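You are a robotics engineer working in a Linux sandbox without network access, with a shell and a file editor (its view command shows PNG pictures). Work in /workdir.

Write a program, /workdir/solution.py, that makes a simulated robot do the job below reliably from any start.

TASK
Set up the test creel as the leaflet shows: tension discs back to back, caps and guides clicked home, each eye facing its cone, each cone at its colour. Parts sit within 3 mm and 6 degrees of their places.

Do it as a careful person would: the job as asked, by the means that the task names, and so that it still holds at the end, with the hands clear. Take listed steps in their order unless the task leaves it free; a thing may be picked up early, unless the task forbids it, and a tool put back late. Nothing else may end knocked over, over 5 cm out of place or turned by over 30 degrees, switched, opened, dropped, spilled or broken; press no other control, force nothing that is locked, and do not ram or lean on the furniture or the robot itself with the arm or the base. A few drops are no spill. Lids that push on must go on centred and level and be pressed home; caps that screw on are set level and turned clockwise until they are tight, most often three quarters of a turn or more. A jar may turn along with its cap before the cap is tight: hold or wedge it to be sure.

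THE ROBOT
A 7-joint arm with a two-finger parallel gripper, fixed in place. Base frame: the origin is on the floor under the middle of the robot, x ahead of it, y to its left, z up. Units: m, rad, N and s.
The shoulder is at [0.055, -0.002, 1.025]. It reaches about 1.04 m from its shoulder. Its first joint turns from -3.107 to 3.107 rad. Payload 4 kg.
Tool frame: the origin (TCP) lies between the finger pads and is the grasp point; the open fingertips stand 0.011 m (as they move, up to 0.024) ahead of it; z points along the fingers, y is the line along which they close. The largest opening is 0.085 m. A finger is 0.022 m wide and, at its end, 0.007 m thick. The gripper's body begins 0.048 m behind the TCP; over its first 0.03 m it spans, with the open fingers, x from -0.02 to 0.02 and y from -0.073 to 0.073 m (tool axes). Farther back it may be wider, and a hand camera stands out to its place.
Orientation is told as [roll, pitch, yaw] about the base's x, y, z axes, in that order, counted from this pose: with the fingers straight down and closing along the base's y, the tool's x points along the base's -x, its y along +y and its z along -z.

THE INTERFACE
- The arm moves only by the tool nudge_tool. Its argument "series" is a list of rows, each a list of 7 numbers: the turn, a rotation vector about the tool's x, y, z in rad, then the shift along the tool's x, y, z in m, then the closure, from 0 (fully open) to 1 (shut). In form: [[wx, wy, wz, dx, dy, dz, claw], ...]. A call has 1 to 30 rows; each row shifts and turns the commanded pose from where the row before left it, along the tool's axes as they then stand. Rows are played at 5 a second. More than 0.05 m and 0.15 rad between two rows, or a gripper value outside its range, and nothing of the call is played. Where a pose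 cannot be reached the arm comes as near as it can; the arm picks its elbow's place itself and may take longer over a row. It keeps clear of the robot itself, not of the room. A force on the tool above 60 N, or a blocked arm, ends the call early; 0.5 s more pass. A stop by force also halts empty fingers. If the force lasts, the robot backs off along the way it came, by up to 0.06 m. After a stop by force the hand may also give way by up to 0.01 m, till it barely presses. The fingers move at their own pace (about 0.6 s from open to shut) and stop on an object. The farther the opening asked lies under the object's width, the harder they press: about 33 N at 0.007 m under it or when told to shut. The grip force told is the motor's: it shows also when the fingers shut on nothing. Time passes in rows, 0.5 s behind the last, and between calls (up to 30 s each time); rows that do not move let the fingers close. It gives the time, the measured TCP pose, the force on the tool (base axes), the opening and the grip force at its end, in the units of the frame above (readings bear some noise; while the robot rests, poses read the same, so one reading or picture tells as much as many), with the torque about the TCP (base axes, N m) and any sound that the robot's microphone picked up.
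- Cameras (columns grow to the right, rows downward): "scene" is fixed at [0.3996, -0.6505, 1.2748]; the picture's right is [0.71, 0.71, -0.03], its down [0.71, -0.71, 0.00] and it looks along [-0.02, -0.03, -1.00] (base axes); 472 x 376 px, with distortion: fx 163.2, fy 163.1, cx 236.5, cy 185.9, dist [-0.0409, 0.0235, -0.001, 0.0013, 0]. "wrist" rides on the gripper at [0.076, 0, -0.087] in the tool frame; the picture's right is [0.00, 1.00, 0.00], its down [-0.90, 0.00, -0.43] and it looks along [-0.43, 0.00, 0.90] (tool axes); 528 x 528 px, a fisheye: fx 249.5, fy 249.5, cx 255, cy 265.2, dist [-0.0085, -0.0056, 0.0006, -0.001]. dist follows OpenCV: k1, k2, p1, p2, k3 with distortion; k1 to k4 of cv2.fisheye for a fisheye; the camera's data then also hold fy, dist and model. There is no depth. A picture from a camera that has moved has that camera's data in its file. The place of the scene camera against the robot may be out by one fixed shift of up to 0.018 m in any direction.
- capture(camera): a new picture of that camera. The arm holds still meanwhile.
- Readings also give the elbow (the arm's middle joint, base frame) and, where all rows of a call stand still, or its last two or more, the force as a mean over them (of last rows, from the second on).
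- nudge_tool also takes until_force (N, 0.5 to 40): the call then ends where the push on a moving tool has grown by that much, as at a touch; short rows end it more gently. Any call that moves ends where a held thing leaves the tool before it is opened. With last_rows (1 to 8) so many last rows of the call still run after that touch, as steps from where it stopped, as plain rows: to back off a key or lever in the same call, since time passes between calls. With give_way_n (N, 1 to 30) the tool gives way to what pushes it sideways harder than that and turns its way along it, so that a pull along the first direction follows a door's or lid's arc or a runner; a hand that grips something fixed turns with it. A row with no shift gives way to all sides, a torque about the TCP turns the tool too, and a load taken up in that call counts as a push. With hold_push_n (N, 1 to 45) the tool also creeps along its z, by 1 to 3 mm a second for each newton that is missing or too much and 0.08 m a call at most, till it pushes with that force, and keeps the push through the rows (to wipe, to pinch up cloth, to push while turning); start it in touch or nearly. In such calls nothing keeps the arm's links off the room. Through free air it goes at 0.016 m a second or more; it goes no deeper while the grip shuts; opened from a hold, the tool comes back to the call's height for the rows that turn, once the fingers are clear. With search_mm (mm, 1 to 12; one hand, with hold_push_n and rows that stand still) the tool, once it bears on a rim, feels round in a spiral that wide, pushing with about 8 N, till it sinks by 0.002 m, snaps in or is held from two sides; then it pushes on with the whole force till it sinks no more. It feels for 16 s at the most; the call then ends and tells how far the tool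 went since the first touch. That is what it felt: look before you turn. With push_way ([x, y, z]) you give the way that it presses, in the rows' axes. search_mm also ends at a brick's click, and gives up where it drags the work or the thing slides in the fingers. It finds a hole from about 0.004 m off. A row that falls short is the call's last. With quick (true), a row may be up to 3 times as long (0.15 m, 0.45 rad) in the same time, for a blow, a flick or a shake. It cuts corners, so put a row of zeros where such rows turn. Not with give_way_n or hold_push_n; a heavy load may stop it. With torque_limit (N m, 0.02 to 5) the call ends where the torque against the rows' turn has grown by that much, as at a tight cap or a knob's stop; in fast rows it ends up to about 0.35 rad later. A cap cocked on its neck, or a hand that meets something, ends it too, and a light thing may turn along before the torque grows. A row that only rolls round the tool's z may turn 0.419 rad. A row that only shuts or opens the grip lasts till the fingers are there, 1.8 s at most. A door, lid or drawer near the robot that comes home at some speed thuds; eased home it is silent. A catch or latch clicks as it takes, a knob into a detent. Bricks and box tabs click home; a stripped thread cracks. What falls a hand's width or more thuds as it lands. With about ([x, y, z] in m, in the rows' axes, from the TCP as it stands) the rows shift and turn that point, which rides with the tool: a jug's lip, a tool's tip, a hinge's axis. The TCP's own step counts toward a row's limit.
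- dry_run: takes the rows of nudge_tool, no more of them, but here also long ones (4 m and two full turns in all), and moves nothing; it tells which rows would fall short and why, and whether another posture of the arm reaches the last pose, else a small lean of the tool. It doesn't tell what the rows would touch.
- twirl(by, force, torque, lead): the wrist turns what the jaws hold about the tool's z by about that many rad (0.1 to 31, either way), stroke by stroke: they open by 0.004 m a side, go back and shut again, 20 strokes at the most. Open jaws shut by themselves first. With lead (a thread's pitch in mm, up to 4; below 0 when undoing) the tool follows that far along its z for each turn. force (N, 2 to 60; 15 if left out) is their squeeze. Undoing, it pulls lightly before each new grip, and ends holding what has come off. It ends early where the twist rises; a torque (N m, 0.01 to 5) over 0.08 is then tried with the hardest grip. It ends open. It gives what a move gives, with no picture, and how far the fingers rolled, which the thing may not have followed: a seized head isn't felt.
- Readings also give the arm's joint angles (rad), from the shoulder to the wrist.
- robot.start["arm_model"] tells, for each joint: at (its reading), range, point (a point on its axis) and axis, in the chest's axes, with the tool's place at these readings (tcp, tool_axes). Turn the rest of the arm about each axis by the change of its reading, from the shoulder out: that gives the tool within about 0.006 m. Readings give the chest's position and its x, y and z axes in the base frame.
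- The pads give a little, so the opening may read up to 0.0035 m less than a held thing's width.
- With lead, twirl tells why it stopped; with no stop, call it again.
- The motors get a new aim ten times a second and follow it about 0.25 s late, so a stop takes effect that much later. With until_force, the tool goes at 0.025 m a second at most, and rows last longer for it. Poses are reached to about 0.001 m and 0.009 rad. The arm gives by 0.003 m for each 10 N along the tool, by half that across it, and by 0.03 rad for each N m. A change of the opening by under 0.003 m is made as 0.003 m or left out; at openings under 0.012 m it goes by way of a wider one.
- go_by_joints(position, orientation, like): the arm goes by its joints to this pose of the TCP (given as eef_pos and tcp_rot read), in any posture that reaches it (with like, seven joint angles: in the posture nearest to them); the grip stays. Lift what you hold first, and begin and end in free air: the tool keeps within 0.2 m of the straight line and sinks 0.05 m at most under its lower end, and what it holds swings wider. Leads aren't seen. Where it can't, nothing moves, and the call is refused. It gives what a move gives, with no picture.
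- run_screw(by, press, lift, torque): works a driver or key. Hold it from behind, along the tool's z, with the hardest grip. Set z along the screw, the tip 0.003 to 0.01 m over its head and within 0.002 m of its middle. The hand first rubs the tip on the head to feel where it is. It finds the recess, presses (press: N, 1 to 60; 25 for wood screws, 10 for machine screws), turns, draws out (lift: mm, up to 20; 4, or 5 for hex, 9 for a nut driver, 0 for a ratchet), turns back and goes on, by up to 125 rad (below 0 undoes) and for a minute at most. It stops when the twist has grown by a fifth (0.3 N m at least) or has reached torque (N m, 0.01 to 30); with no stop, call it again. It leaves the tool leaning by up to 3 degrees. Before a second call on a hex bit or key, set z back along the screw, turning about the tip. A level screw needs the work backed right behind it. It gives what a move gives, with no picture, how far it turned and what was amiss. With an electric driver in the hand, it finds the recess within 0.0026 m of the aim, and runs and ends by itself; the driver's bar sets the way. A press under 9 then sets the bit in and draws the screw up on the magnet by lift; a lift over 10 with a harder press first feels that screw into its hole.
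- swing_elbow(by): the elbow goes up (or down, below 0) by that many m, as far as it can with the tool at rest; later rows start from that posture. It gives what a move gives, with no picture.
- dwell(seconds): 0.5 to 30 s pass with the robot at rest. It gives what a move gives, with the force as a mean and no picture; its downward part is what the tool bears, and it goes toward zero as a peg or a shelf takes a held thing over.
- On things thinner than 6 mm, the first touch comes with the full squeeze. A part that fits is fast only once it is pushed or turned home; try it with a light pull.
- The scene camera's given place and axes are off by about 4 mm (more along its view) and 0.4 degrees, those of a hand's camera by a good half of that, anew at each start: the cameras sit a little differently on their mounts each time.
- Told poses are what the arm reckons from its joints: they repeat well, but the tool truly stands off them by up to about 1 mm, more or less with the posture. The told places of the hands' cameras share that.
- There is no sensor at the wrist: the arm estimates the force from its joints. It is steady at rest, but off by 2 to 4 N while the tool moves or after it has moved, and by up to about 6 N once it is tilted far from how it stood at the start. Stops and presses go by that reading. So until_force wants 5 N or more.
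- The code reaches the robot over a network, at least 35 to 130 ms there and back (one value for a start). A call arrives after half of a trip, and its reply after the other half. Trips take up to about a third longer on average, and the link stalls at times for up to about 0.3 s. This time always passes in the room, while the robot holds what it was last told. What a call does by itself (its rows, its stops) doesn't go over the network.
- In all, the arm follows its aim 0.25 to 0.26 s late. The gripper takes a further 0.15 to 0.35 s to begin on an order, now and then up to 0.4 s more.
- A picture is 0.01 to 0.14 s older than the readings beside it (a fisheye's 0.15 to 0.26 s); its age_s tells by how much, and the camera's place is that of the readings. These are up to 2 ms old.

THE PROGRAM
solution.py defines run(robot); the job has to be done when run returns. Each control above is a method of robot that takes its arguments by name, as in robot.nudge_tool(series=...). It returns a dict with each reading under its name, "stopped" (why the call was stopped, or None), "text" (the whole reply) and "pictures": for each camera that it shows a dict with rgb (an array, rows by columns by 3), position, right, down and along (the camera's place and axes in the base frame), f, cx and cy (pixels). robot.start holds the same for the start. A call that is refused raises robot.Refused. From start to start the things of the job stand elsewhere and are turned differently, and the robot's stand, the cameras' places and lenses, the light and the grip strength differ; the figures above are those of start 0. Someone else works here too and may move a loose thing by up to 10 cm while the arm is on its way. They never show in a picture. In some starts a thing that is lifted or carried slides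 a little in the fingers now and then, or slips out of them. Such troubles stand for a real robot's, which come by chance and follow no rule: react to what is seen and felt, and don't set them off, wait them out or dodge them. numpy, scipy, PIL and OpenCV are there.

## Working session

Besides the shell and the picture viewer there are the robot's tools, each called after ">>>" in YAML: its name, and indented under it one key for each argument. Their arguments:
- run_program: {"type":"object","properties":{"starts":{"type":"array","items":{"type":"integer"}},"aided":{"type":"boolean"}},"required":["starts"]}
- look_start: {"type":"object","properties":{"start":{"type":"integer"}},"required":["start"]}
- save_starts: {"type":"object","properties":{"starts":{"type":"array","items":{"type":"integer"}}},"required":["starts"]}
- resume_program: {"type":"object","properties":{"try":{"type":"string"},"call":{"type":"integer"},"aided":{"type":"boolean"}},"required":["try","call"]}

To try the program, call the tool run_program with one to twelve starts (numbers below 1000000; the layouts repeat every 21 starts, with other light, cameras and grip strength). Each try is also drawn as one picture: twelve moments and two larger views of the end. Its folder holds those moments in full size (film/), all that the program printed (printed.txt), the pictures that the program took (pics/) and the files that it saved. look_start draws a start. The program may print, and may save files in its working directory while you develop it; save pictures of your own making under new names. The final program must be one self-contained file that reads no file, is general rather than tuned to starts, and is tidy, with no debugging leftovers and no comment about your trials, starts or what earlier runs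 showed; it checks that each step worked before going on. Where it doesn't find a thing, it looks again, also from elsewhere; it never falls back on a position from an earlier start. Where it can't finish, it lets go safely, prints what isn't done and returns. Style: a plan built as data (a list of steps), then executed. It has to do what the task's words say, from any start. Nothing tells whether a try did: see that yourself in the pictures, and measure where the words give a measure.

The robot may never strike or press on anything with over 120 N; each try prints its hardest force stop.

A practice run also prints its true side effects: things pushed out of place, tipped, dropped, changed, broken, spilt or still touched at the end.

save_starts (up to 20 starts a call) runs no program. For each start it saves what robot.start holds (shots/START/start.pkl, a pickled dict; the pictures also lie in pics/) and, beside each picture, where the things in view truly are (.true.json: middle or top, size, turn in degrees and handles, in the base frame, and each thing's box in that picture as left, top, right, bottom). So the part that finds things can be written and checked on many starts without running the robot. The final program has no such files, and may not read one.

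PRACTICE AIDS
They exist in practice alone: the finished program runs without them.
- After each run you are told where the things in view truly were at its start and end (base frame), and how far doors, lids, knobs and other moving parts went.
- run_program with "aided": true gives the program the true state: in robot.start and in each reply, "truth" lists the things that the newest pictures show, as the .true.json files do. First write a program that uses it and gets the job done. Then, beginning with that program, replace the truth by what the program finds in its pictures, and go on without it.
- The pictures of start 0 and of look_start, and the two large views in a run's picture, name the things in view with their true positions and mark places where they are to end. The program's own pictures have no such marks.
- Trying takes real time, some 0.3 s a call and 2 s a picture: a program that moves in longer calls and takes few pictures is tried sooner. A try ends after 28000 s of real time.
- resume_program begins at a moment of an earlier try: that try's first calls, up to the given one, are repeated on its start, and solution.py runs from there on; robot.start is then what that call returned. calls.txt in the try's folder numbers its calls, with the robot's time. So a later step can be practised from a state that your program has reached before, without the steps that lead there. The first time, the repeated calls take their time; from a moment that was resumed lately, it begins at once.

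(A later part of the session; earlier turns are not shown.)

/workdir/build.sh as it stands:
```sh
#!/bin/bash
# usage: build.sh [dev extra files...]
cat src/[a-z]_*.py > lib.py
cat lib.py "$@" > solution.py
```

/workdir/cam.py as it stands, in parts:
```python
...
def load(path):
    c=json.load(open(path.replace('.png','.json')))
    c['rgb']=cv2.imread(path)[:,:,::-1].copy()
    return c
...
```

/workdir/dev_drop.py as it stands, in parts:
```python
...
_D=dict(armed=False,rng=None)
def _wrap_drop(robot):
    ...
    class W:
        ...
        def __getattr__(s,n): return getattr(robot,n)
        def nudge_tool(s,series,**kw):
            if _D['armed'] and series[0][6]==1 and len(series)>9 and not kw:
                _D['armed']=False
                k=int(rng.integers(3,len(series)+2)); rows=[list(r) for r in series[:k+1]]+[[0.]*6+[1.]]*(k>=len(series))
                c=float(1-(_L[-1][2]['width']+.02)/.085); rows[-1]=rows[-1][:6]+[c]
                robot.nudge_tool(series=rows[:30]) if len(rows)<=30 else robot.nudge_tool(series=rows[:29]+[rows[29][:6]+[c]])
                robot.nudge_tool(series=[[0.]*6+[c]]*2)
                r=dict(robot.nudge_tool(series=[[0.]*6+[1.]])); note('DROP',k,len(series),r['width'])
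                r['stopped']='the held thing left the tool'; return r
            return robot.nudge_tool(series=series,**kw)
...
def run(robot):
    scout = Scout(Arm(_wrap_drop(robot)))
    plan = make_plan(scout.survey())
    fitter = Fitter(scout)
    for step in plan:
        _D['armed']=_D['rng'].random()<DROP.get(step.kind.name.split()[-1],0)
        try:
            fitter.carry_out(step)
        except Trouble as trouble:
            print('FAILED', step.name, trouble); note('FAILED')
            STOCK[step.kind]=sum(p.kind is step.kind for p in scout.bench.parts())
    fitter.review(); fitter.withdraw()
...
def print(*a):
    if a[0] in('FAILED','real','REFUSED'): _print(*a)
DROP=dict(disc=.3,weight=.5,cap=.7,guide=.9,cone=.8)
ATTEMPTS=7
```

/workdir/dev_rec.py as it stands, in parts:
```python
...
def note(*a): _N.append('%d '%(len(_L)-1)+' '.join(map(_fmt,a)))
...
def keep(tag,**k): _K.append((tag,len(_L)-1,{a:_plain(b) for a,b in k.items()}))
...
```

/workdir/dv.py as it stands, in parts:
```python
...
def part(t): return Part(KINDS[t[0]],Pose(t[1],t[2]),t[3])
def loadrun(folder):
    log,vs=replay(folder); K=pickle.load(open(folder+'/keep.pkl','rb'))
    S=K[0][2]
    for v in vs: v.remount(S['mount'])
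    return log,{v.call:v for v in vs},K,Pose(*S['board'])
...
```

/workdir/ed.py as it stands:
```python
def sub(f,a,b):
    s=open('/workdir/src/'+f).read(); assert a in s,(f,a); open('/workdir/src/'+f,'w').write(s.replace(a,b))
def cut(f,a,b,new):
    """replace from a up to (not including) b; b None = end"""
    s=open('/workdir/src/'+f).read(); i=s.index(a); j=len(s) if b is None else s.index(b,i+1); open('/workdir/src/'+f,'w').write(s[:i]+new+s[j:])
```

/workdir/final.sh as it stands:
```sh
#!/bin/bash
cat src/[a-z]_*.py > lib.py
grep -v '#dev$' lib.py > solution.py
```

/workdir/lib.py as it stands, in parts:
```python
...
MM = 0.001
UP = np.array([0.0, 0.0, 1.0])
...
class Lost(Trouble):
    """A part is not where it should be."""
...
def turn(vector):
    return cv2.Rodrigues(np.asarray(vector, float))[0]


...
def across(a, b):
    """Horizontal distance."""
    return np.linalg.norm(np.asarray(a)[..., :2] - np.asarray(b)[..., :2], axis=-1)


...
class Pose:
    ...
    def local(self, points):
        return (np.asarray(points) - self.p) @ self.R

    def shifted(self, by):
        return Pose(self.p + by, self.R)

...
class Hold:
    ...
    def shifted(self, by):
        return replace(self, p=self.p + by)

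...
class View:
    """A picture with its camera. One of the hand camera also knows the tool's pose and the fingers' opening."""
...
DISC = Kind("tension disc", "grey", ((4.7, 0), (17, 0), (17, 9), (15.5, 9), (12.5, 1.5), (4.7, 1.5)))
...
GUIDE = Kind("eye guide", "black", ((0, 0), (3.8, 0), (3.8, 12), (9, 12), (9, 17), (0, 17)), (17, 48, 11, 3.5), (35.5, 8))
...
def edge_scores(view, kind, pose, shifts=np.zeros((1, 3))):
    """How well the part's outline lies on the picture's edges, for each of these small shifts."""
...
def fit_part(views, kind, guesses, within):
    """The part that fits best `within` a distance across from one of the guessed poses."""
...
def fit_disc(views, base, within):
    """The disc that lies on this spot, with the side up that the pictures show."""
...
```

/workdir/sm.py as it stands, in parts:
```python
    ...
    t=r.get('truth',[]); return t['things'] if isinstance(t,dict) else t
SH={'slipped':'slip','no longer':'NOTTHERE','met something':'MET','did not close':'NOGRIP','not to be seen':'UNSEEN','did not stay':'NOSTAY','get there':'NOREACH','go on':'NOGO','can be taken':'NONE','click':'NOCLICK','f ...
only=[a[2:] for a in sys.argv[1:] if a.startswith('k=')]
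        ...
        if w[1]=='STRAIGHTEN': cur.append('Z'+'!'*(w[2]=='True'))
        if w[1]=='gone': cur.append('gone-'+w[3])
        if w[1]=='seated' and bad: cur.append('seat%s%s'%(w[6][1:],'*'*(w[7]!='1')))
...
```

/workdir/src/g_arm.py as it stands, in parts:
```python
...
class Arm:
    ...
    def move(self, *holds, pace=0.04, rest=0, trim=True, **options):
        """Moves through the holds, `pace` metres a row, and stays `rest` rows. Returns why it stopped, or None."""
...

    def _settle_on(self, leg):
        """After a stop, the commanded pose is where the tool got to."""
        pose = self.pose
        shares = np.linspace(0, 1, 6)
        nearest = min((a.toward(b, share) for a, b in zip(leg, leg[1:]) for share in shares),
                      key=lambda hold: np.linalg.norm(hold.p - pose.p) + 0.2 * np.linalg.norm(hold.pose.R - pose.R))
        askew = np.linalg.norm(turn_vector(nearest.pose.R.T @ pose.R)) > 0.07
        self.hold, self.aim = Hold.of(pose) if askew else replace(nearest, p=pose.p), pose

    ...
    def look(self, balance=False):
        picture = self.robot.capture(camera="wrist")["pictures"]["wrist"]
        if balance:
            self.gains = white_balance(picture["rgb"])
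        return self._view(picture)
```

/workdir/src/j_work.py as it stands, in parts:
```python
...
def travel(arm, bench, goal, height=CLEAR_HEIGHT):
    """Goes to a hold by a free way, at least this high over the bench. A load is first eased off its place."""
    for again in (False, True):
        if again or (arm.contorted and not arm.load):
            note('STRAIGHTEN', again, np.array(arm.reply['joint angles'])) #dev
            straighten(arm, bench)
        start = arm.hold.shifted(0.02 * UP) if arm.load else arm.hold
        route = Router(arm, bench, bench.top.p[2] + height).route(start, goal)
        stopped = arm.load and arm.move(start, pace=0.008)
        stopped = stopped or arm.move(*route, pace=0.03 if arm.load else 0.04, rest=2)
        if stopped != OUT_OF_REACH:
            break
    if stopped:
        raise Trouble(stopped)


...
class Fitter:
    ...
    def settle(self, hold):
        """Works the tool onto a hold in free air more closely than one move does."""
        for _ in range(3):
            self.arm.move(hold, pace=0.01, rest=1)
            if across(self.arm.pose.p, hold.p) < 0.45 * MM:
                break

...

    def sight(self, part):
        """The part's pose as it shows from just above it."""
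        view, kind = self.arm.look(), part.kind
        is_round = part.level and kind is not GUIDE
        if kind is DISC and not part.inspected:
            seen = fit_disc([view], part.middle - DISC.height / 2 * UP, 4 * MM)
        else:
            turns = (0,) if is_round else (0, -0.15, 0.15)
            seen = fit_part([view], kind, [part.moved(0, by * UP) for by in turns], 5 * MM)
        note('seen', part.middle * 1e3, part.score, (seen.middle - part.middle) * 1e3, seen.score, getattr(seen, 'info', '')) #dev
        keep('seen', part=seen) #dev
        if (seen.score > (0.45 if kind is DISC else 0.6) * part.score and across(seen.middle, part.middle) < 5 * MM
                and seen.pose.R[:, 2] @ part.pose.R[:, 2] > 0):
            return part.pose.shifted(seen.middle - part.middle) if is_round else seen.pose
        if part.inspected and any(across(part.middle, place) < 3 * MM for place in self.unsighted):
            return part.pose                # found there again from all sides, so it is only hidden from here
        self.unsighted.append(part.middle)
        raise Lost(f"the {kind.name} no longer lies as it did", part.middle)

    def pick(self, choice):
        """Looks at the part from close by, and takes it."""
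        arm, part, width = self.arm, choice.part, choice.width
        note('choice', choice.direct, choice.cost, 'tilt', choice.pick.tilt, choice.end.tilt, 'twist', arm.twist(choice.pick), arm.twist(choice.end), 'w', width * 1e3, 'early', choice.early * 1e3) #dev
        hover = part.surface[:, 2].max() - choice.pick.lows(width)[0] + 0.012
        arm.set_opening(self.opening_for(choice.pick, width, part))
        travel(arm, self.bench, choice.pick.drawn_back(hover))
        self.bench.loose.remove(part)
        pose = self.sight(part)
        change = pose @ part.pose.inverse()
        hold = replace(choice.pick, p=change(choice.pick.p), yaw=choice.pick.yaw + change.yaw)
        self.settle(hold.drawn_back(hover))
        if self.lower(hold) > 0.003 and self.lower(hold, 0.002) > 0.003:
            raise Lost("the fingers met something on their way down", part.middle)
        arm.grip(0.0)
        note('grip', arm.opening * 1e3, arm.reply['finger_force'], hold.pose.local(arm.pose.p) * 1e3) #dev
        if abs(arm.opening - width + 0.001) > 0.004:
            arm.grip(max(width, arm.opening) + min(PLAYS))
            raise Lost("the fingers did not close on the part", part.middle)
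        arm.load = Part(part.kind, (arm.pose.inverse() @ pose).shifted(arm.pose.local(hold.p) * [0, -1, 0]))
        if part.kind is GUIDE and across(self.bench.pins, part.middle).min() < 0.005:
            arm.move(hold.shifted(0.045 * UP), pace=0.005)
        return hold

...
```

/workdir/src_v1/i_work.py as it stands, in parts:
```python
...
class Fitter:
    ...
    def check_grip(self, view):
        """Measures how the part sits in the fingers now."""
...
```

View /workdir/runs/017_start17/film.png

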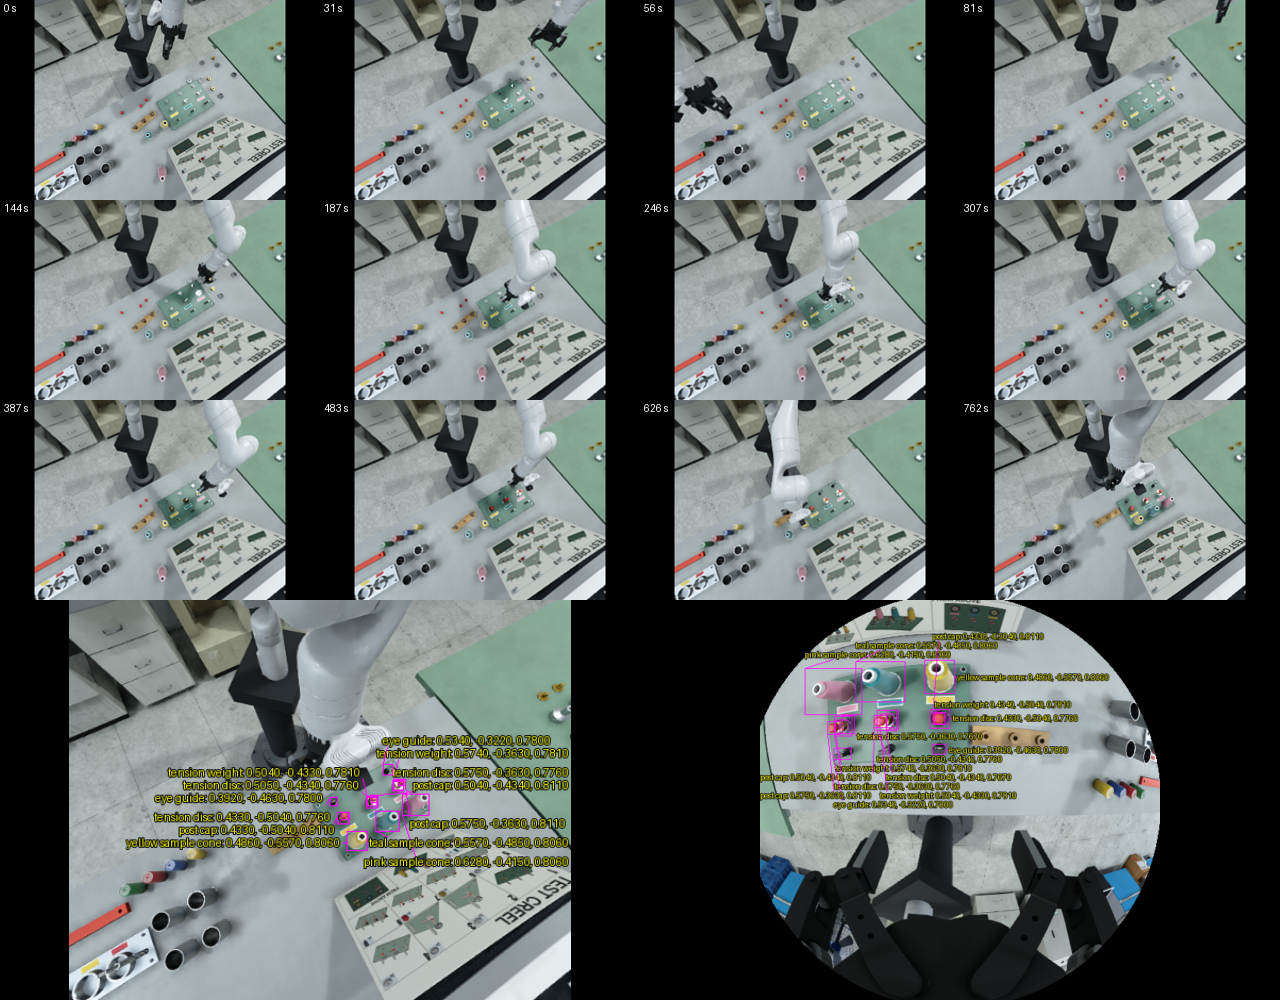

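```bash
cd /workdir; for f in runs/01[017]_*/notes.txt; do echo -n "${f:5:12} "; awk '/== left guide/,/== yellow/' $f | grep seen | sed 's/.*\] [0-9.]* \[\([^ ]* [^ ]*\) .*/(\1)/' | tr '\n' ' '; echo; done; cat > solution.py <<'E'
import numpy as np
def run(robot):
    for rows in ([.00667]*3,[.005]*2,[.005]*2):
        r=robot.nudge_tool(series=[[0,0,0,0,0,-z,1] for z in rows]); robot.capture(camera='wrist'); print(r['width'],r['ft_force'],r['wrist_torque'],r.get('heard'),r['stopped'])
E
```

```text
010_start0/n (-0.2 0.2) (0.1 0.1) (0.0 0.3) 
010_start8/n (-1.2 -0.1) (-1.2 0.0) (-1.0 -0.4) 
010_start9/n (-0.5 -0.8) (-1.7 -1.7) (-1.2 -0.5) 
011_start1/n (-0.6 -0.1) (-0.4 0.3) 
011_start2/n (-0.9 0.2) (-0.9 0.5) (-1.2 0.4) 
011_start3/n (-0.5 -0.3) (-0.4 -0.7) (-1.1 -0.8) 
011_start4/n (-0.2 0.0) (-0.6 -0.3) (-0.9 -0.2) 
011_start5/n (-0.5 -0.2) (-0.7 -0.2) (-0.7 0.1) 
011_start7/n (-0.2 -0.3) (-0.6 -0.5) (-4.5 -2.3) 
017_start17/ (-0.6 0.9) (-0.5 1.1) (0.2 0.2) (-4.4 -5.7) (-0.1 -0.1) 
017_start18/ (-0.3 -0.4) (-0.5 0.0) (-0.6 0.2) 
017_start19/ (-0.8 -0.2) (-0.4 -0.2) (-0.8 0.1) 
017_start20/ (0.0 -0.5) (0.0 0.0) (-0.8 0.4) 
017_start22/ (-0.6 0.4) (-0.6 0.7) (-0.5 0.4) 
017_start27/ (-0.5 -0.5) (-0.8 -0.2) (-1.0 0.1) 
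```

>>> resume_program:
  try: "017_start17"
  call: 265

```text
start 17: the program ran to its end; ended at 502 s after 6 calls; force stops 0; side effects: cr guide is still touched; picture: runs/018_start17/film.png
truly, at the start (base frame, m): tension disc middle [0.572, -0.12, 0.744], turned -120.0 degrees; tension disc middle [0.798, -0.158, 0.744], turned 21.0 degrees; tension weight middle [0.644, -0.062, 0.748], turned -136.0 degrees; pink sample cone middle [0.462, -0.845, 0.792], turned 78.0 degrees; tension disc middle [0.68, -0.112, 0.744], turned -107.0 degrees; tension disc middle [0.723, -0.336, 0.744], turned 130.0 degrees; tension weight middle [0.665, -0.301, 0.748], turned -140.0 degrees; teal sample cone middle [0.343, -0.678, 0.792], turned -126.0 degrees; tension disc middle [0.508, -0.281, 0.744], turned -153.0 degrees; tension disc middle [0.582, -0.262, 0.744], turned 47.0 degrees; tension weight middle [0.632, -0.235, 0.748], turned 171.0 degrees; yellow sample cone middle [0.414, -0.599, 0.792], turned 134.0 degrees; post cap middle [0.268, -0.482, 0.748], turned -12.0 degrees; eye guide middle [0.33, -0.562, 0.774], turned -126.0 degrees; post cap middle [0.245, -0.526, 0.748], turned 139.0 degrees; eye guide middle [0.294, -0.611, 0.774], turned -126.0 degrees
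truly, at the end (base frame, m): tension disc middle [0.575, -0.363, 0.767], turned -137.0 degrees; tension disc middle [0.505, -0.434, 0.776], turned -20.0 degrees; tension weight middle [0.574, -0.363, 0.781], turned -173.0 degrees; pink sample cone middle [0.462, -0.845, 0.792], turned 78.0 degrees; tension disc middle [0.504, -0.434, 0.767], turned -122.0 degrees; tension disc middle [0.433, -0.504, 0.776], turned 112.0 degrees; tension weight middle [0.434, -0.504, 0.781], turned -177.0 degrees; teal sample cone middle [0.343, -0.678, 0.792], turned -126.0 degrees; tension disc middle [0.433, -0.505, 0.767], turned -164.0 degrees; tension disc middle [0.575, -0.363, 0.776], turned -29.0 degrees; tension weight middle [0.504, -0.433, 0.781], turned 147.0 degrees; yellow sample cone middle [0.414, -0.599, 0.792], turned 134.0 degrees; post cap middle [0.504, -0.434, 0.811], turned 11.0 degrees; eye guide middle [0.33, -0.563, 0.795], turned -129.0 degrees; post cap middle [0.433, -0.504, 0.811], turned 160.0 degrees; eye guide middle [0.534, -0.322, 0.78], turned -132.0 degrees
0.022 [1.0, 0.6, -3.5] [0.13, 0.14, -0.01] None None
0.022 [0.6, 0.2, -2.2] [0.21, 0.15, -0.11] None None
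0.022 [-0.6, 2.4, -2.4] [-0.09, -0.12, -0.2] None None
```

```bash
cd /workdir; python - <<'E'
from dv import *
F=sorted(glob.glob('runs/018_start17/pics/*wrist.png'))[-3:]
cv2.imwrite('v/a.png',np.hstack([cv2.resize(cv2.imread(f)[190:400,150:460],None,fx=1.4,fy=1.4,interpolation=cv2.INTER_CUBIC) for f in F]))
log=pickle.load(open('runs/017_start17/log.pkl','rb')); B=Pose(*pickle.load(open('runs/017_start17/keep.pkl','rb'))[0][2]['board'])
r=log[266][2]; P=Pose(np.array(r['eef_pos']),Rotation.from_euler("xyz", r["tcp_rot"]).as_matrix() @ np.diag([-1.0, 1.0, -1.0])); o=[]
for row in log[267][1]['series']: P=P@Pose(np.array(row[3:6]),turn(row[:3])); o.append('%d,%d,%d'%tuple(B.local(P.p)*1e3))
print(o)
E
```

```text
['-213,45,66', '-205,46,66', '-186,48,66', '-159,51,66', '-132,54,66', '-106,57,66', '-79,60,66', '-52,63,66', '-25,66,66', '-7,68,66', '0,69,66', '0,69,67', '0,69,67', '0,69,67']
```

View /workdir/v/a.png

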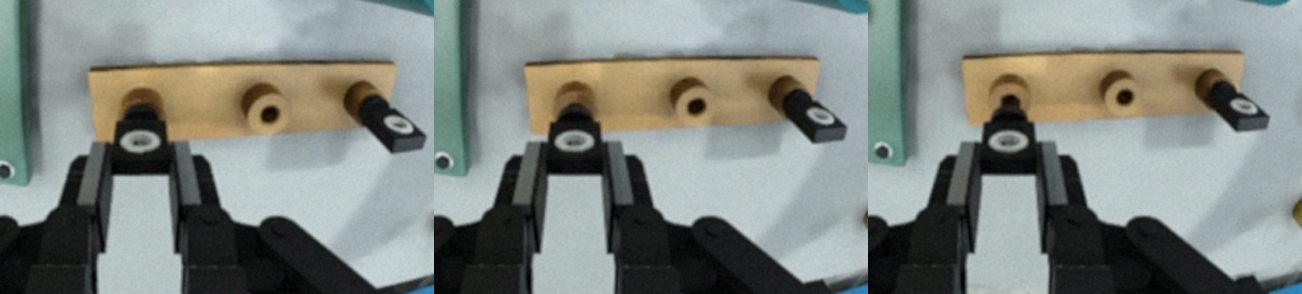

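```bash
cd /workdir; python - <<'E'
from ed import *
sub('g_arm.py','''    def _settle_on(self, leg):''','''    def check_grip(self):
        """Looks whether the held part has slid down in the fingers."""
        view, slides = self.look(), np.arange(-2, 40) * MM
        pose = view.tool @ self.load.pose
        scores = edge_scores(view, self.load.kind, pose, -slides[:, None] * UP)
        far = slides > 4.5 * MM
        note('slide', slides[scores.argmax()] * 1e3, scores[~far].max(), scores[far].max()) #dev
        keep('held', part=self.load) #dev
        if scores[far].max() > scores[~far].max() + 0.15:
            raise Lost("the part slid in the fingers", pose.p)

    def _settle_on(self, leg):''')
sub('g_arm.py','''        view, slides = self.look(), np.arange(-2, 40) * MM
        pose = view.tool @ self.load.pose
        scores = edge_scores(view, self.load.kind, pose, -slides[:, None] * UP)
''','''        view, kind = self.look(), self.load.kind
        pose, slides = view.tool @ self.load.pose, np.arange(-2 * MM, min(kind.height, 0.03), MM)
        sideways = np.outer((-0.6, 0, 0.6), MM * view.tool.R[:, 1])
        scores = np.array([edge_scores(view, kind, pose.shifted(-slide * UP), sideways).max() for slide in slides])
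''')
cut('j_work.py','        stopped = arm.load and','        if stopped != OUT','''        stopped = None
        if arm.load:
            stopped = arm.move(start, pace=0.008)
            arm.check_grip()
        stopped = stopped or arm.move(*route, pace=0.03 if arm.load else 0.04, rest=2)
''')
cut('j_work.py','    def sight(','    def pick(','''    def sight(self, part):
        """How far off its known place the part shows from just above it."""
        view, kind = self.arm.look(), part.kind
        if kind is DISC and not part.inspected:
            seen = fit_disc([view], part.middle - DISC.height / 2 * UP, 4 * MM)
        else:
            seen = fit_part([view], kind, [part.pose], 5 * MM)
        note('seen', part.middle * 1e3, part.score, (seen.middle - part.middle) * 1e3, seen.score, getattr(seen, 'info', '')) #dev
        keep('seen', part=seen) #dev
        alike = seen.score > (0.45 if kind is DISC else 0.6) * part.score and seen.pose.R[:, 2] @ part.pose.R[:, 2] > 0
        if alike and across(seen.middle, part.middle) < (3 if kind is GUIDE else 6) * MM:
            return seen.middle - part.middle
        if part.inspected and any(across(part.middle, place) < 3 * MM for place in self.unsighted):
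            return np.zeros(3)              # found there again from all sides, so it is only hidden from here
        self.unsighted.append(part.middle)
        raise Lost(f"the {kind.name} no longer lies as it did", part.middle)

''')
cut('j_work.py','        pose = self.sight(part)','        self.settle(hold.drawn','''        shift = self.sight(part)
        pose, hold = part.pose.shifted(shift), choice.pick.shifted(shift)
''')
E
./build.sh dev_rec.py; python - <<'E'
from dv import *
log,V,K,B=loadrun('runs/017_start17'); p=part([d for t,i,d in K if t=='seen' and i==262][0]['part'])
F=sorted(glob.glob('runs/018_start17/pics/*wrist.png'))[-3:]
for f,l in zip(F,(.02,.03,.04)):
    j=json.load(open(f[:-3]+'json')); j['rgb']=cv2.imread(f)[:,:,::-1]; j.setdefault('f',j.get('fx')); v=View(j,V[262].gains,.022,K[0][2]['mount'])
    sw=np.outer((-0.6, 0, 0.6), MM * v.tool.R[:, 1]); t=time.time()
    print([int(100*edge_scores(v,GUIDE,p.pose.shifted((l-s*MM)*UP),sw).max()) for s in range(-2,30)],time.time()-t)
E
```

```text
[6, 6, 6, 0, 0, 3, 6, 6, 6, 5, 0, -1, 10, 14, 10, 14, 4, 5, 8, 13, 29, 53, 67, 65, 55, 41, 34, 24, 22, 19, 15, 14] 0.03715705871582031
[3, 3, 4, 2, 0, 3, 6, 2, 3, 1, 2, -1, 6, 16, 17, 17, 10, 6, 7, 17, 24, 41, 60, 66, 61, 52, 36, 25, 15, 11, 3, 1] 0.034610748291015625
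[6, 3, 6, 4, 0, 3, 5, 6, 3, 3, 1, 2, 11, 12, 12, 14, 6, 5, 8, 20, 29, 47, 60, 58, 50, 41, 27, 18, 7, 7, 5, 4] 0.03452420234680176
```

```bash
cd /workdir; python - <<'E'
s=open('dev_drop.py').read()
s=s.replace("""        def nudge_tool(s,series,**kw):
""","""        def nudge_tool(s,series,**kw):
            if _D['armed'] and series[0][6]==1 and len(series)==3 and not kw and len(_L[-1][1].get('series',[]))==1 and rng.random()<.45:
                _D['armed']=False; w=_L[-1][2]['width']; c=float(1-(w+.006)/.085); tot=np.sum(series,0)[:6]; u=rng.uniform(.1,_D['far'])
                robot.nudge_tool(series=[[0.]*6+[c]]); robot.nudge_tool(series=[(tot*u).tolist()+[c]]); robot.nudge_tool(series=[[0.]*6+[1.]]); note('SLIDE',u*20)
                return robot.nudge_tool(series=[(tot*(1-u)/3).tolist()+[1.]]*3)
""").replace("        try:\n            fitter.carry_out","        _D['far']=min(1,step.kind.height/.027)\n        try:\n            fitter.carry_out").replace("DROP=dict(disc=.3,weight=.5,cap=.7,guide=.9,cone=.8)","DROP=dict(disc=.5,weight=.6,cap=.7,guide=.9,cone=.8)")
open('dev_drop.py','w').write(s)
s=open('sm.py').read()
s=s.replace("        if w[1]=='gone'","        if w[1]=='SLIDE': bad=True; cur.append('SL%.0f'%float(w[2]))\n        if w[1]=='slide' and (abs(float(w[2]))>1 or cur[-1][:2]=='SL'): bad=True; cur.append('sl%.0f(%s/%s)'%(float(w[2]),w[3][1:],w[4][1:]))\n        if w[1]=='gone'").replace("'slipped':'slip',","'slipped':'slip','slid in':'slid',")
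open('sm.py','w').write(s)
E
./build.sh dev_drop.py dev_rec.py
```

```text
(no output)
```

>>> run_program:
  starts: [23,24,25,26]
  aided: true

```text
start 23: the program crashed; ended at 253 s after 152 calls; force stops 0; side effects: cr under is still touched; picture: runs/019_start23/film.png
truly, at the start (base frame, m): tension disc middle [0.566, -0.052, 0.744], turned -115.0 degrees; tension disc middle [0.741, -0.172, 0.744], turned -103.0 degrees; tension weight middle [0.458, -0.067, 0.748], turned -157.0 degrees; pink sample cone middle [0.248, -0.695, 0.792], turned 80.0 degrees; tension disc middle [0.534, -0.111, 0.744], turned -134.0 degrees; tension disc middle [0.613, -0.156, 0.744], turned -122.0 degrees; tension weight middle [0.516, -0.028, 0.748], turned -3.0 degrees; teal sample cone middle [0.263, -0.835, 0.792], turned 146.0 degrees; tension disc middle [0.471, -0.139, 0.744], turned -100.0 degrees; tension disc middle [0.425, -0.21, 0.744], turned 60.0 degrees; tension weight middle [0.367, -0.169, 0.748], turned 119.0 degrees; yellow sample cone middle [0.277, -0.596, 0.792], turned 130.0 degrees; post cap middle [0.178, -0.391, 0.748], turned 153.0 degrees; eye guide middle [0.208, -0.568, 0.774], turned -154.0 degrees; post cap middle [0.112, -0.415, 0.748], turned 105.0 degrees; eye guide middle [0.155, -0.594, 0.774], turned -154.0 degrees
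truly, at the end (base frame, m): tension disc middle [0.469, -0.328, 0.767], turned -142.0 degrees; tension disc middle [0.741, -0.172, 0.744], turned -103.0 degrees; tension weight middle [0.458, -0.067, 0.748], turned -157.0 degrees; pink sample cone middle [0.248, -0.695, 0.792], turned 80.0 degrees; tension disc middle [0.534, -0.111, 0.764], turned -134.0 degrees; tension disc middle [0.469, -0.328, 0.776], turned -144.0 degrees; tension weight middle [0.516, -0.028, 0.748], turned -3.0 degrees; teal sample cone middle [0.263, -0.835, 0.792], turned 146.0 degrees; tension disc middle [0.398, -0.399, 0.767], turned -131.0 degrees; tension disc middle [0.425, -0.21, 0.744], turned 60.0 degrees; tension weight middle [0.367, -0.169, 0.748], turned 119.0 degrees; yellow sample cone middle [0.277, -0.596, 0.792], turned 130.0 degrees; post cap middle [0.178, -0.391, 0.748], turned 153.0 degrees; eye guide middle [0.208, -0.568, 0.774], turned -154.0 degrees; post cap middle [0.112, -0.415, 0.748], turned 105.0 degrees; eye guide middle [0.155, -0.594, 0.774], turned -154.0 degrees
real 299 cpu 53
Traceback (most recent call last):
  File "solution.py", line 2090, in run
    try: _run(rec)
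         ~~~~^^^^^
  File "solution.py", line 2050, in run
    fitter.carry_out(step)
    ~~~~~~~~~~~~~~~~^^^^^^
  File "solution.py", line 1964, in carry_out
    self.attempt(step)
    ~~~~~~~~~~~~^^^^^^
  File "solution.py", line 1936, in attempt
    clicked = self.mount(step, choice)
  File "solution.py", line 1874, in mount
    self.carry(home.shifted((entry + 0.008) * UP))
    ~~~~~~~~~~^^^^^^^^^^^^^^^^^^^^^^^^^^^^^^^^^^^^
  File "solution.py", line 1825, in carry
    travel(self.arm, self.bench, hold, CARRY_HEIGHT)
    ~~~~~~^^^^^^^^^^^^^^^^^^^^^^^^^^^^^^^^^^^^^^^^^^
  File "solution.py", line 1609, in travel
    stopped = stopped or arm.move(*route, pace=0.03 if arm.load else 0.04, rest=2)
                         ~~~~~~~~^^^^^^^^^^^^^^^^^^^^^^^^^^^^^^^^^^^^^^^^^^^^^^^^^
  File "solution.py", line 1040, in move
    stopped = self._take(self.robot.nudge_tool(series=rows, **options))
                         ~~~~~~~~~~~~~~~~~~~~~^^^^^^^^^^^^^^^^^^^^^^^^
  File "solution.py", line 2035, in nudge_tool
    c=float(1-(_L[-1][2]['width']+.02)/.085); rows[-1]=rows[-1][:6]+[c]
               ~~~~~~~~~^^^^^^^^^
KeyError: 'width'

start 24: the program crashed; ended at 124 s after 71 calls; force stops 0; side effects: cr under is still touched; picture: runs/019_start24/film.png
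truly, at the start (base frame, m): tension disc middle [0.696, 0.028, 0.744], turned -158.0 degrees; tension disc middle [0.752, -0.164, 0.744], turned -99.0 degrees; tension weight middle [0.713, -0.273, 0.748], turned 168.0 degrees; pink sample cone middle [0.421, -0.574, 0.792], turned -114.0 degrees; tension disc middle [0.743, -0.02, 0.744], turned -159.0 degrees; tension disc middle [0.629, -0.086, 0.744], turned -147.0 degrees; tension weight middle [0.778, -0.26, 0.748], turned -138.0 degrees; teal sample cone middle [0.357, -0.729, 0.792], turned 89.0 degrees; tension disc middle [0.526, -0.096, 0.744], turned -145.0 degrees; tension disc middle [0.658, -0.202, 0.744], turned -2.0 degrees; tension weight middle [0.39, -0.188, 0.748], turned 47.0 degrees; yellow sample cone middle [0.521, -0.483, 0.792], turned 164.0 degrees; post cap middle [0.335, -0.218, 0.748], turned -142.0 degrees; eye guide middle [0.265, -0.386, 0.774], turned -122.0 degrees; post cap middle [0.23, -0.32, 0.748], turned -71.0 degrees; eye guide middle [0.233, -0.437, 0.774], turned -122.0 degrees
truly, at the end (base frame, m): tension disc middle [0.696, 0.028, 0.765], turned -158.0 degrees; tension disc middle [0.752, -0.164, 0.744], turned -99.0 degrees; tension weight middle [0.713, -0.273, 0.748], turned 168.0 degrees; pink sample cone middle [0.421, -0.574, 0.792], turned -114.0 degrees; tension disc middle [0.743, -0.02, 0.744], turned -159.0 degrees; tension disc middle [0.629, -0.086, 0.744], turned -147.0 degrees; teal sample cone middle [0.357, -0.729, 0.792], turned 89.0 degrees; tension disc middle [0.526, -0.096, 0.744], turned -145.0 degrees; tension disc middle [0.658, -0.202, 0.744], turned -2.0 degrees; tension weight middle [0.39, -0.188, 0.748], turned 47.0 degrees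; yellow sample cone middle [0.521, -0.483, 0.792], turned 164.0 degrees; post cap middle [0.335, -0.218, 0.748], turned -142.0 degrees; eye guide middle [0.265, -0.386, 0.774], turned -122.0 degrees; post cap middle [0.23, -0.32, 0.748], turned -71.0 degrees; eye guide middle [0.233, -0.437, 0.774], turned -122.0 degrees; post cap middle [0.265, -0.505, 0.748], turned -2.0 degrees
real 158 cpu 36
Traceback (most recent call last):
  File "solution.py", line 2090, in run
    try: _run(rec)
         ~~~~^^^^^
  File "solution.py", line 2050, in run
    fitter.carry_out(step)
    ~~~~~~~~~~~~~~~~^^^^^^
  File "solution.py", line 1964, in carry_out
    self.attempt(step)
    ~~~~~~~~~~~~^^^^^^
  File "solution.py", line 1936, in attempt
    clicked = self.mount(step, choice)
  File "solution.py", line 1874, in mount
    self.carry(home.shifted((entry + 0.008) * UP))
    ~~~~~~~~~~^^^^^^^^^^^^^^^^^^^^^^^^^^^^^^^^^^^^
  File "solution.py", line 1825, in carry
    travel(self.arm, self.bench, hold, CARRY_HEIGHT)
    ~~~~~~^^^^^^^^^^^^^^^^^^^^^^^^^^^^^^^^^^^^^^^^^^
  File "solution.py", line 1609, in travel
    stopped = stopped or arm.move(*route, pace=0.03 if arm.load else 0.04, rest=2)
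                         ~~~~~~~~^^^^^^^^^^^^^^^^^^^^^^^^^^^^^^^^^^^^^^^^^^^^^^^^^
  File "solution.py", line 1040, in move
    stopped = self._take(self.robot.nudge_tool(series=rows, **options))
                         ~~~~~~~~~~~~~~~~~~~~~^^^^^^^^^^^^^^^^^^^^^^^^
  File "solution.py", line 2035, in nudge_tool
    c=float(1-(_L[-1][2]['width']+.02)/.085); rows[-1]=rows[-1][:6]+[c]
               ~~~~~~~~~^^^^^^^^^
KeyError: 'width'

start 25: the program crashed; ended at 157 s after 90 calls; force stops 0; side effects: cr over is still touched; picture: runs/019_start25/film.png
truly, at the start (base frame, m): tension disc middle [0.676, 0.036, 0.744], turned -157.0 degrees; tension disc middle [0.815, -0.102, 0.744], turned -27.0 degrees; tension weight middle [0.671, -0.294, 0.748], turned -130.0 degrees; pink sample cone middle [0.461, -0.682, 0.792], turned -105.0 degrees; tension disc middle [0.662, -0.038, 0.744], turned -162.0 degrees; tension disc middle [0.737, -0.215, 0.744], turned 83.0 degrees; tension weight middle [0.634, -0.244, 0.748], turned 156.0 degrees; teal sample cone middle [0.305, -0.692, 0.792], turned -27.0 degrees; tension disc middle [0.701, -0.13, 0.744], turned -170.0 degrees; tension disc middle [0.56, -0.105, 0.744], turned 134.0 degrees; tension weight middle [0.589, -0.031, 0.748], turned 75.0 degrees; yellow sample cone middle [0.407, -0.589, 0.792], turned 90.0 degrees; post cap middle [0.299, -0.441, 0.748], turned 169.0 degrees; eye guide middle [0.306, -0.526, 0.774], turned -136.0 degrees; post cap middle [0.218, -0.397, 0.748], turned -23.0 degrees; eye guide middle [0.262, -0.568, 0.774], turned -136.0 degrees
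truly, at the end (base frame, m): tension disc middle [0.676, 0.036, 0.744], turned -157.0 degrees; tension disc middle [0.815, -0.102, 0.744], turned -27.0 degrees; tension weight middle [0.671, -0.294, 0.748], turned -130.0 degrees; pink sample cone middle [0.461, -0.682, 0.792], turned -105.0 degrees; tension disc middle [0.662, -0.038, 0.744], turned -162.0 degrees; tension disc middle [0.737, -0.215, 0.744], turned 83.0 degrees; tension weight middle [0.634, -0.244, 0.748], turned 156.0 degrees; teal sample cone middle [0.305, -0.692, 0.792], turned -27.0 degrees; tension disc middle [0.575, -0.291, 0.767], turned 162.0 degrees; tension disc middle [0.56, -0.105, 0.765], turned 134.0 degrees; tension weight middle [0.589, -0.031, 0.748], turned 75.0 degrees; yellow sample cone middle [0.407, -0.589, 0.792], turned 90.0 degrees; post cap middle [0.299, -0.441, 0.748], turned 169.0 degrees; eye guide middle [0.306, -0.526, 0.774], turned -136.0 degrees; post cap middle [0.218, -0.397, 0.748], turned -23.0 degrees; eye guide middle [0.262, -0.568, 0.774], turned -136.0 degrees
real 187 cpu 39
Traceback (most recent call last):
  File "solution.py", line 2090, in run
    try: _run(rec)
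         ~~~~^^^^^
  File "solution.py", line 2050, in run
    fitter.carry_out(step)
    ~~~~~~~~~~~~~~~~^^^^^^
  File "solution.py", line 1964, in carry_out
    self.attempt(step)
    ~~~~~~~~~~~~^^^^^^
  File "solution.py", line 1936, in attempt
    clicked = self.mount(step, choice)
  File "solution.py", line 1874, in mount
    self.carry(home.shifted((entry + 0.008) * UP))
    ~~~~~~~~~~^^^^^^^^^^^^^^^^^^^^^^^^^^^^^^^^^^^^
  File "solution.py", line 1825, in carry
    travel(self.arm, self.bench, hold, CARRY_HEIGHT)
    ~~~~~~^^^^^^^^^^^^^^^^^^^^^^^^^^^^^^^^^^^^^^^^^^
  File "solution.py", line 1609, in travel
    stopped = stopped or arm.move(*route, pace=0.03 if arm.load else 0.04, rest=2)
                         ~~~~~~~~^^^^^^^^^^^^^^^^^^^^^^^^^^^^^^^^^^^^^^^^^^^^^^^^^
  File "solution.py", line 1040, in move
    stopped = self._take(self.robot.nudge_tool(series=rows, **options))
                         ~~~~~~~~~~~~~~~~~~~~~^^^^^^^^^^^^^^^^^^^^^^^^
  File "solution.py", line 2035, in nudge_tool
    c=float(1-(_L[-1][2]['width']+.02)/.085); rows[-1]=rows[-1][:6]+[c]
               ~~~~~~~~~^^^^^^^^^
KeyError: 'width'

start 26: the program crashed; ended at 125 s after 69 calls; force stops 0; side effects: cr under is still touched; picture: runs/019_start26/film.png
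truly, at the start (base frame, m): tension disc middle [0.698, -0.17, 0.744], turned -102.0 degrees; tension disc middle [0.727, -0.079, 0.744], turned 90.0 degrees; tension weight middle [0.569, -0.058, 0.748], turned 159.0 degrees; pink sample cone middle [0.289, -0.66, 0.792], turned -146.0 degrees; tension disc middle [0.529, -0.09, 0.744], turned -149.0 degrees; tension disc middle [0.649, -0.067, 0.744], turned 166.0 degrees; tension weight middle [0.601, -0.014, 0.748], turned -157.0 degrees; teal sample cone middle [0.493, -0.79, 0.792], turned 41.0 degrees; tension disc middle [0.572, -0.138, 0.744], turned -161.0 degrees; tension disc middle [0.616, -0.203, 0.744], turned 153.0 degrees; tension weight middle [0.71, -0.294, 0.748], turned 52.0 degrees; yellow sample cone middle [0.468, -0.689, 0.792], turned 140.0 degrees; post cap middle [0.294, -0.353, 0.748], turned 174.0 degrees; eye guide middle [0.325, -0.523, 0.774], turned -135.0 degrees; post cap middle [0.344, -0.598, 0.748], turned -157.0 degrees; eye guide middle [0.283, -0.566, 0.774], turned -135.0 degrees
truly, at the end (base frame, m): tension disc middle [0.698, -0.17, 0.765], turned -102.0 degrees; tension disc middle [0.727, -0.079, 0.744], turned 90.0 degrees; tension weight middle [0.569, -0.058, 0.748], turned 159.0 degrees; pink sample cone middle [0.289, -0.66, 0.792], turned -146.0 degrees; tension disc middle [0.529, -0.09, 0.744], turned -149.0 degrees; tension disc middle [0.649, -0.067, 0.744], turned 166.0 degrees; tension weight middle [0.601, -0.014, 0.748], turned -157.0 degrees; teal sample cone middle [0.493, -0.79, 0.792], turned 41.0 degrees; tension disc middle [0.572, -0.138, 0.744], turned -161.0 degrees; tension disc middle [0.616, -0.203, 0.744], turned 153.0 degrees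; tension weight middle [0.71, -0.294, 0.748], turned 52.0 degrees; yellow sample cone middle [0.468, -0.689, 0.792], turned 140.0 degrees; eye guide middle [0.325, -0.523, 0.774], turned -135.0 degrees; post cap middle [0.344, -0.598, 0.748], turned -157.0 degrees; eye guide middle [0.283, -0.566, 0.774], turned -135.0 degrees; eye guide middle [0.24, -0.608, 0.774], turned -135.0 degrees
real 164 cpu 40
Traceback (most recent call last):
  File "solution.py", line 2090, in run
    try: _run(rec)
         ~~~~^^^^^
  File "solution.py", line 2050, in run
    fitter.carry_out(step)
    ~~~~~~~~~~~~~~~~^^^^^^
  File "solution.py", line 1964, in carry_out
    self.attempt(step)
    ~~~~~~~~~~~~^^^^^^
  File "solution.py", line 1936, in attempt
    clicked = self.mount(step, choice)
  File "solution.py", line 1874, in mount
    self.carry(home.shifted((entry + 0.008) * UP))
    ~~~~~~~~~~^^^^^^^^^^^^^^^^^^^^^^^^^^^^^^^^^^^^
  File "solution.py", line 1825, in carry
    travel(self.arm, self.bench, hold, CARRY_HEIGHT)
    ~~~~~~^^^^^^^^^^^^^^^^^^^^^^^^^^^^^^^^^^^^^^^^^^
  File "solution.py", line 1609, in travel
    stopped = stopped or arm.move(*route, pace=0.03 if arm.load else 0.04, rest=2)
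                         ~~~~~~~~^^^^^^^^^^^^^^^^^^^^^^^^^^^^^^^^^^^^^^^^^^^^^^^^^
  File "solution.py", line 1040, in move
    stopped = self._take(self.robot.nudge_tool(series=rows, **options))
                         ~~~~~~~~~~~~~~~~~~~~~^^^^^^^^^^^^^^^^^^^^^^^^
  File "solution.py", line 2035, in nudge_tool
    c=float(1-(_L[-1][2]['width']+.02)/.085); rows[-1]=rows[-1][:6]+[c]
               ~~~~~~~~~^^^^^^^^^
KeyError: 'width'
```

```bash
cd /workdir; sed -i "s/c=float(1-(_L\[-1\]\[2\]\['width'\]+.02)/c=float(1-([r for _,_,r in _L if 'width' in r][-1]['width']+.02)/" dev_drop.py; grep -c "for _,_,r in _L" dev_drop.py; ./final.sh; cat > lint.py <<'E'
import ast,re,builtins,collections,symtable
s=open('solution.py').read(); t=ast.parse(s)
words=collections.Counter(re.findall(r'\w+',s))
defs=set()
for n in ast.walk(t):
    if isinstance(n,(ast.FunctionDef,ast.ClassDef)): defs.add(n.name)
    if isinstance(n,ast.Name) and isinstance(n.ctx,ast.Store): defs.add(n.id)
    if isinstance(n,ast.Attribute) and isinstance(n.ctx,ast.Store): defs.add(n.attr)
    if isinstance(n,ast.alias): defs.add(n.asname or n.name)
    if isinstance(n,ast.arg): defs.add(n.arg)
print('unused',[d for d in defs if words[d]<2])
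top=symtable.symtable(s,'s','exec'); G={x.get_name() for x in top.get_symbols() if x.is_assigned() or x.is_imported()}|set(dir(builtins))
def walk(T):
    for x in T.get_symbols():
        if x.is_global() and x.get_name() not in G: print('undefined',x.get_name())
        if T.get_type()=='function' and x.is_local() and not x.is_referenced() and not x.get_name().startswith(('_','.')) and not any(x.get_name() in c.get_identifiers() for c in T.get_children()) and x.get_name()!='self': print('unread',T.get_name(),x.get_name())
    for c in T.get_children(): walk(c)
walk(top)
for i,l in enumerate(s.split('\n')):
    if len(l)>120: print(i+1,l)
print(len(s.split('\n')),'lines')
E
python lint.py; grep -h "slide" runs/019_*/notes.txt
```

```text
1
unused ['LEFT', '__call__', 'on_level', '__matmul__', 'SHOULDER_TOP', 'RIGHT', 'MIDDLE']
unread rectangle centre
unread rectangle half
unread rectangle spacing
unread rectangle corners
unread misses moved
unread label_columns share
unread standing_points bench
unread columns tops
unread clear_views clear
unread fit_fallen inner
unread fit_fallen mask
unread fit_fallen moves
unread fit_anyhow spot
unread standing_poses base
unread check_grip sideways
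unread each name
unread each place
unread each options
unread open_views known
unread open_views steps
unread vacant points
unread bare_spots radius
unread bare_spots outline
unread route load
unread route aside
unread route low
unread choose arm
unread awkwardness points
unread ending lean
unread find_creel ahead
unread on_seat seat
unread confirm seat
588 GUIDE = Kind("eye guide", "black", ((0, 0), (3.8, 0), (3.8, 12), (9, 12), (9, 17), (0, 17)), (17, 48, 11, 3.5), (35.5, 8))
781     spread = (3 * MM, 3 * MM, 0.5 * MM if len(views) > 1 else 1e-5, 1e-3 if Part(kind, guess).level and kind is not GUIDE else 0.2)
861     values, _ = fit_edges(views, part.kind.outline, lambda v: part.moved(v[:3], v[3:]), (3 * MM,) * 3 + (0.1,) * 3, reaches)
1198         taken = [(pin, 0.011) for pin in self.pins] + [(part.middle, part.kind.radius + 4 * MM) for part in self.parts()]
1233         found = find_upright(overheads, kind, area, half, self.heights, lambda spot: self.off_creel(spot) > 0 and self.vacant(spot))
1270         groups = [(self.heights.tops(), 0.022), (self.creel, 0.007), *((part.surface, 0.007) for part in self.seated.values()),
1290     """The point `anchor` up a part's axis lies at `pad` in the tool frame. With the part upright, the hand has `tilt`."""
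1523         for roll, tilt, along, yaw in product((0, 0.3, -0.3, 0.55, -0.55), (0, 0.3, -0.3, 0.6, 0.85), (0, *offsets), yaws):
1716             self.follow(kind, new_spots(bench.at_first, overheads, kind, area, half, bench.vacant)[:bench.lacks(kind) + 2])
1718                 self.follow(kind, [part.middle for part in bench.upright(kind, overheads, area, half) if part.score > 0.2][:3])
1994 lines
71 slide 0.00 0.46 0.15
104 slide 0.00 0.62 0.12
120 slide -1.00 0.32 0.02
136 slide 0.00 0.57 0.14
152 slide 0.00 0.40 0.11
71 slide 0.00 0.34 0.06
72 slide 4.00 0.42 0.32
90 slide -1.00 0.40 0.11
69 slide -1.00 0.59 0.06
```

```bash
cd /workdir && ./final.sh && python lint.py; wc -l src/*.py solution.py; cat final.sh build.sh ed.py
```

```text
unused ['on_level', 'RIGHT', '__call__', 'LEFT', 'MIDDLE', '__matmul__', 'SHOULDER_TOP']
unread rectangle centre
unread rectangle half
unread rectangle spacing
unread rectangle corners
unread misses moved
unread label_columns share
unread standing_points bench
unread columns tops
unread clear_views clear
unread fit_fallen inner
unread fit_fallen mask
unread fit_fallen moves
unread fit_anyhow spot
unread standing_poses base
unread check_grip sideways
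unread each name
unread each place
unread each options
unread open_views known
unread open_views steps
unread vacant points
unread bare_spots radius
unread bare_spots outline
unread route load
unread route aside
unread route low
unread choose arm
unread awkwardness points
unread ending lean
unread find_creel ahead
unread on_seat seat
unread confirm seat
588 GUIDE = Kind("eye guide", "black", ((0, 0), (3.8, 0), (3.8, 12), (9, 12), (9, 17), (0, 17)), (17, 48, 11, 3.5), (35.5, 8))
781     spread = (3 * MM, 3 * MM, 0.5 * MM if len(views) > 1 else 1e-5, 1e-3 if Part(kind, guess).level and kind is not GUIDE else 0.2)
861     values, _ = fit_edges(views, part.kind.outline, lambda v: part.moved(v[:3], v[3:]), (3 * MM,) * 3 + (0.1,) * 3, reaches)
1198         taken = [(pin, 0.011) for pin in self.pins] + [(part.middle, part.kind.radius + 4 * MM) for part in self.parts()]
1233         found = find_upright(overheads, kind, area, half, self.heights, lambda spot: self.off_creel(spot) > 0 and self.vacant(spot))
1270         groups = [(self.heights.tops(), 0.022), (self.creel, 0.007), *((part.surface, 0.007) for part in self.seated.values()),
1290     """The point `anchor` up a part's axis lies at `pad` in the tool frame. With the part upright, the hand has `tilt`."""
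1523         for roll, tilt, along, yaw in product((0, 0.3, -0.3, 0.55, -0.55), (0, 0.3, -0.3, 0.6, 0.85), (0, *offsets), yaws):
1716             self.follow(kind, new_spots(bench.at_first, overheads, kind, area, half, bench.vacant)[:bench.lacks(kind) + 2])
1718                 self.follow(kind, [part.middle for part in bench.upright(kind, overheads, area, half) if part.score > 0.2][:3])
1994 lines
    52 src/a_head.py
   195 src/b_geom.py
   187 src/c_view.py
    79 src/d_creel.py
    79 src/e_parts.py
   328 src/f_find.py
   194 src/g_arm.py
   216 src/h_plan.py
    53 src/h_route.py
   196 src/i_choose.py
   439 src/j_work.py
  1993 solution.py
  4011 total
#!/bin/bash
cat src/[a-z]_*.py > lib.py
grep -v '#dev$' lib.py > solution.py
#!/bin/bash
# usage: build.sh [dev extra files...]
cat src/[a-z]_*.py > lib.py
cat lib.py "$@" > solution.py
def sub(f,a,b):
    s=open('/workdir/src/'+f).read(); assert a in s,(f,a); open('/workdir/src/'+f,'w').write(s.replace(a,b))
def cut(f,a,b,new):
    """replace from a up to (not including) b; b None = end"""
    s=open('/workdir/src/'+f).read(); i=s.index(a); j=len(s) if b is None else s.index(b,i+1); open('/workdir/src/'+f,'w').write(s[:i]+new+s[j:])
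```

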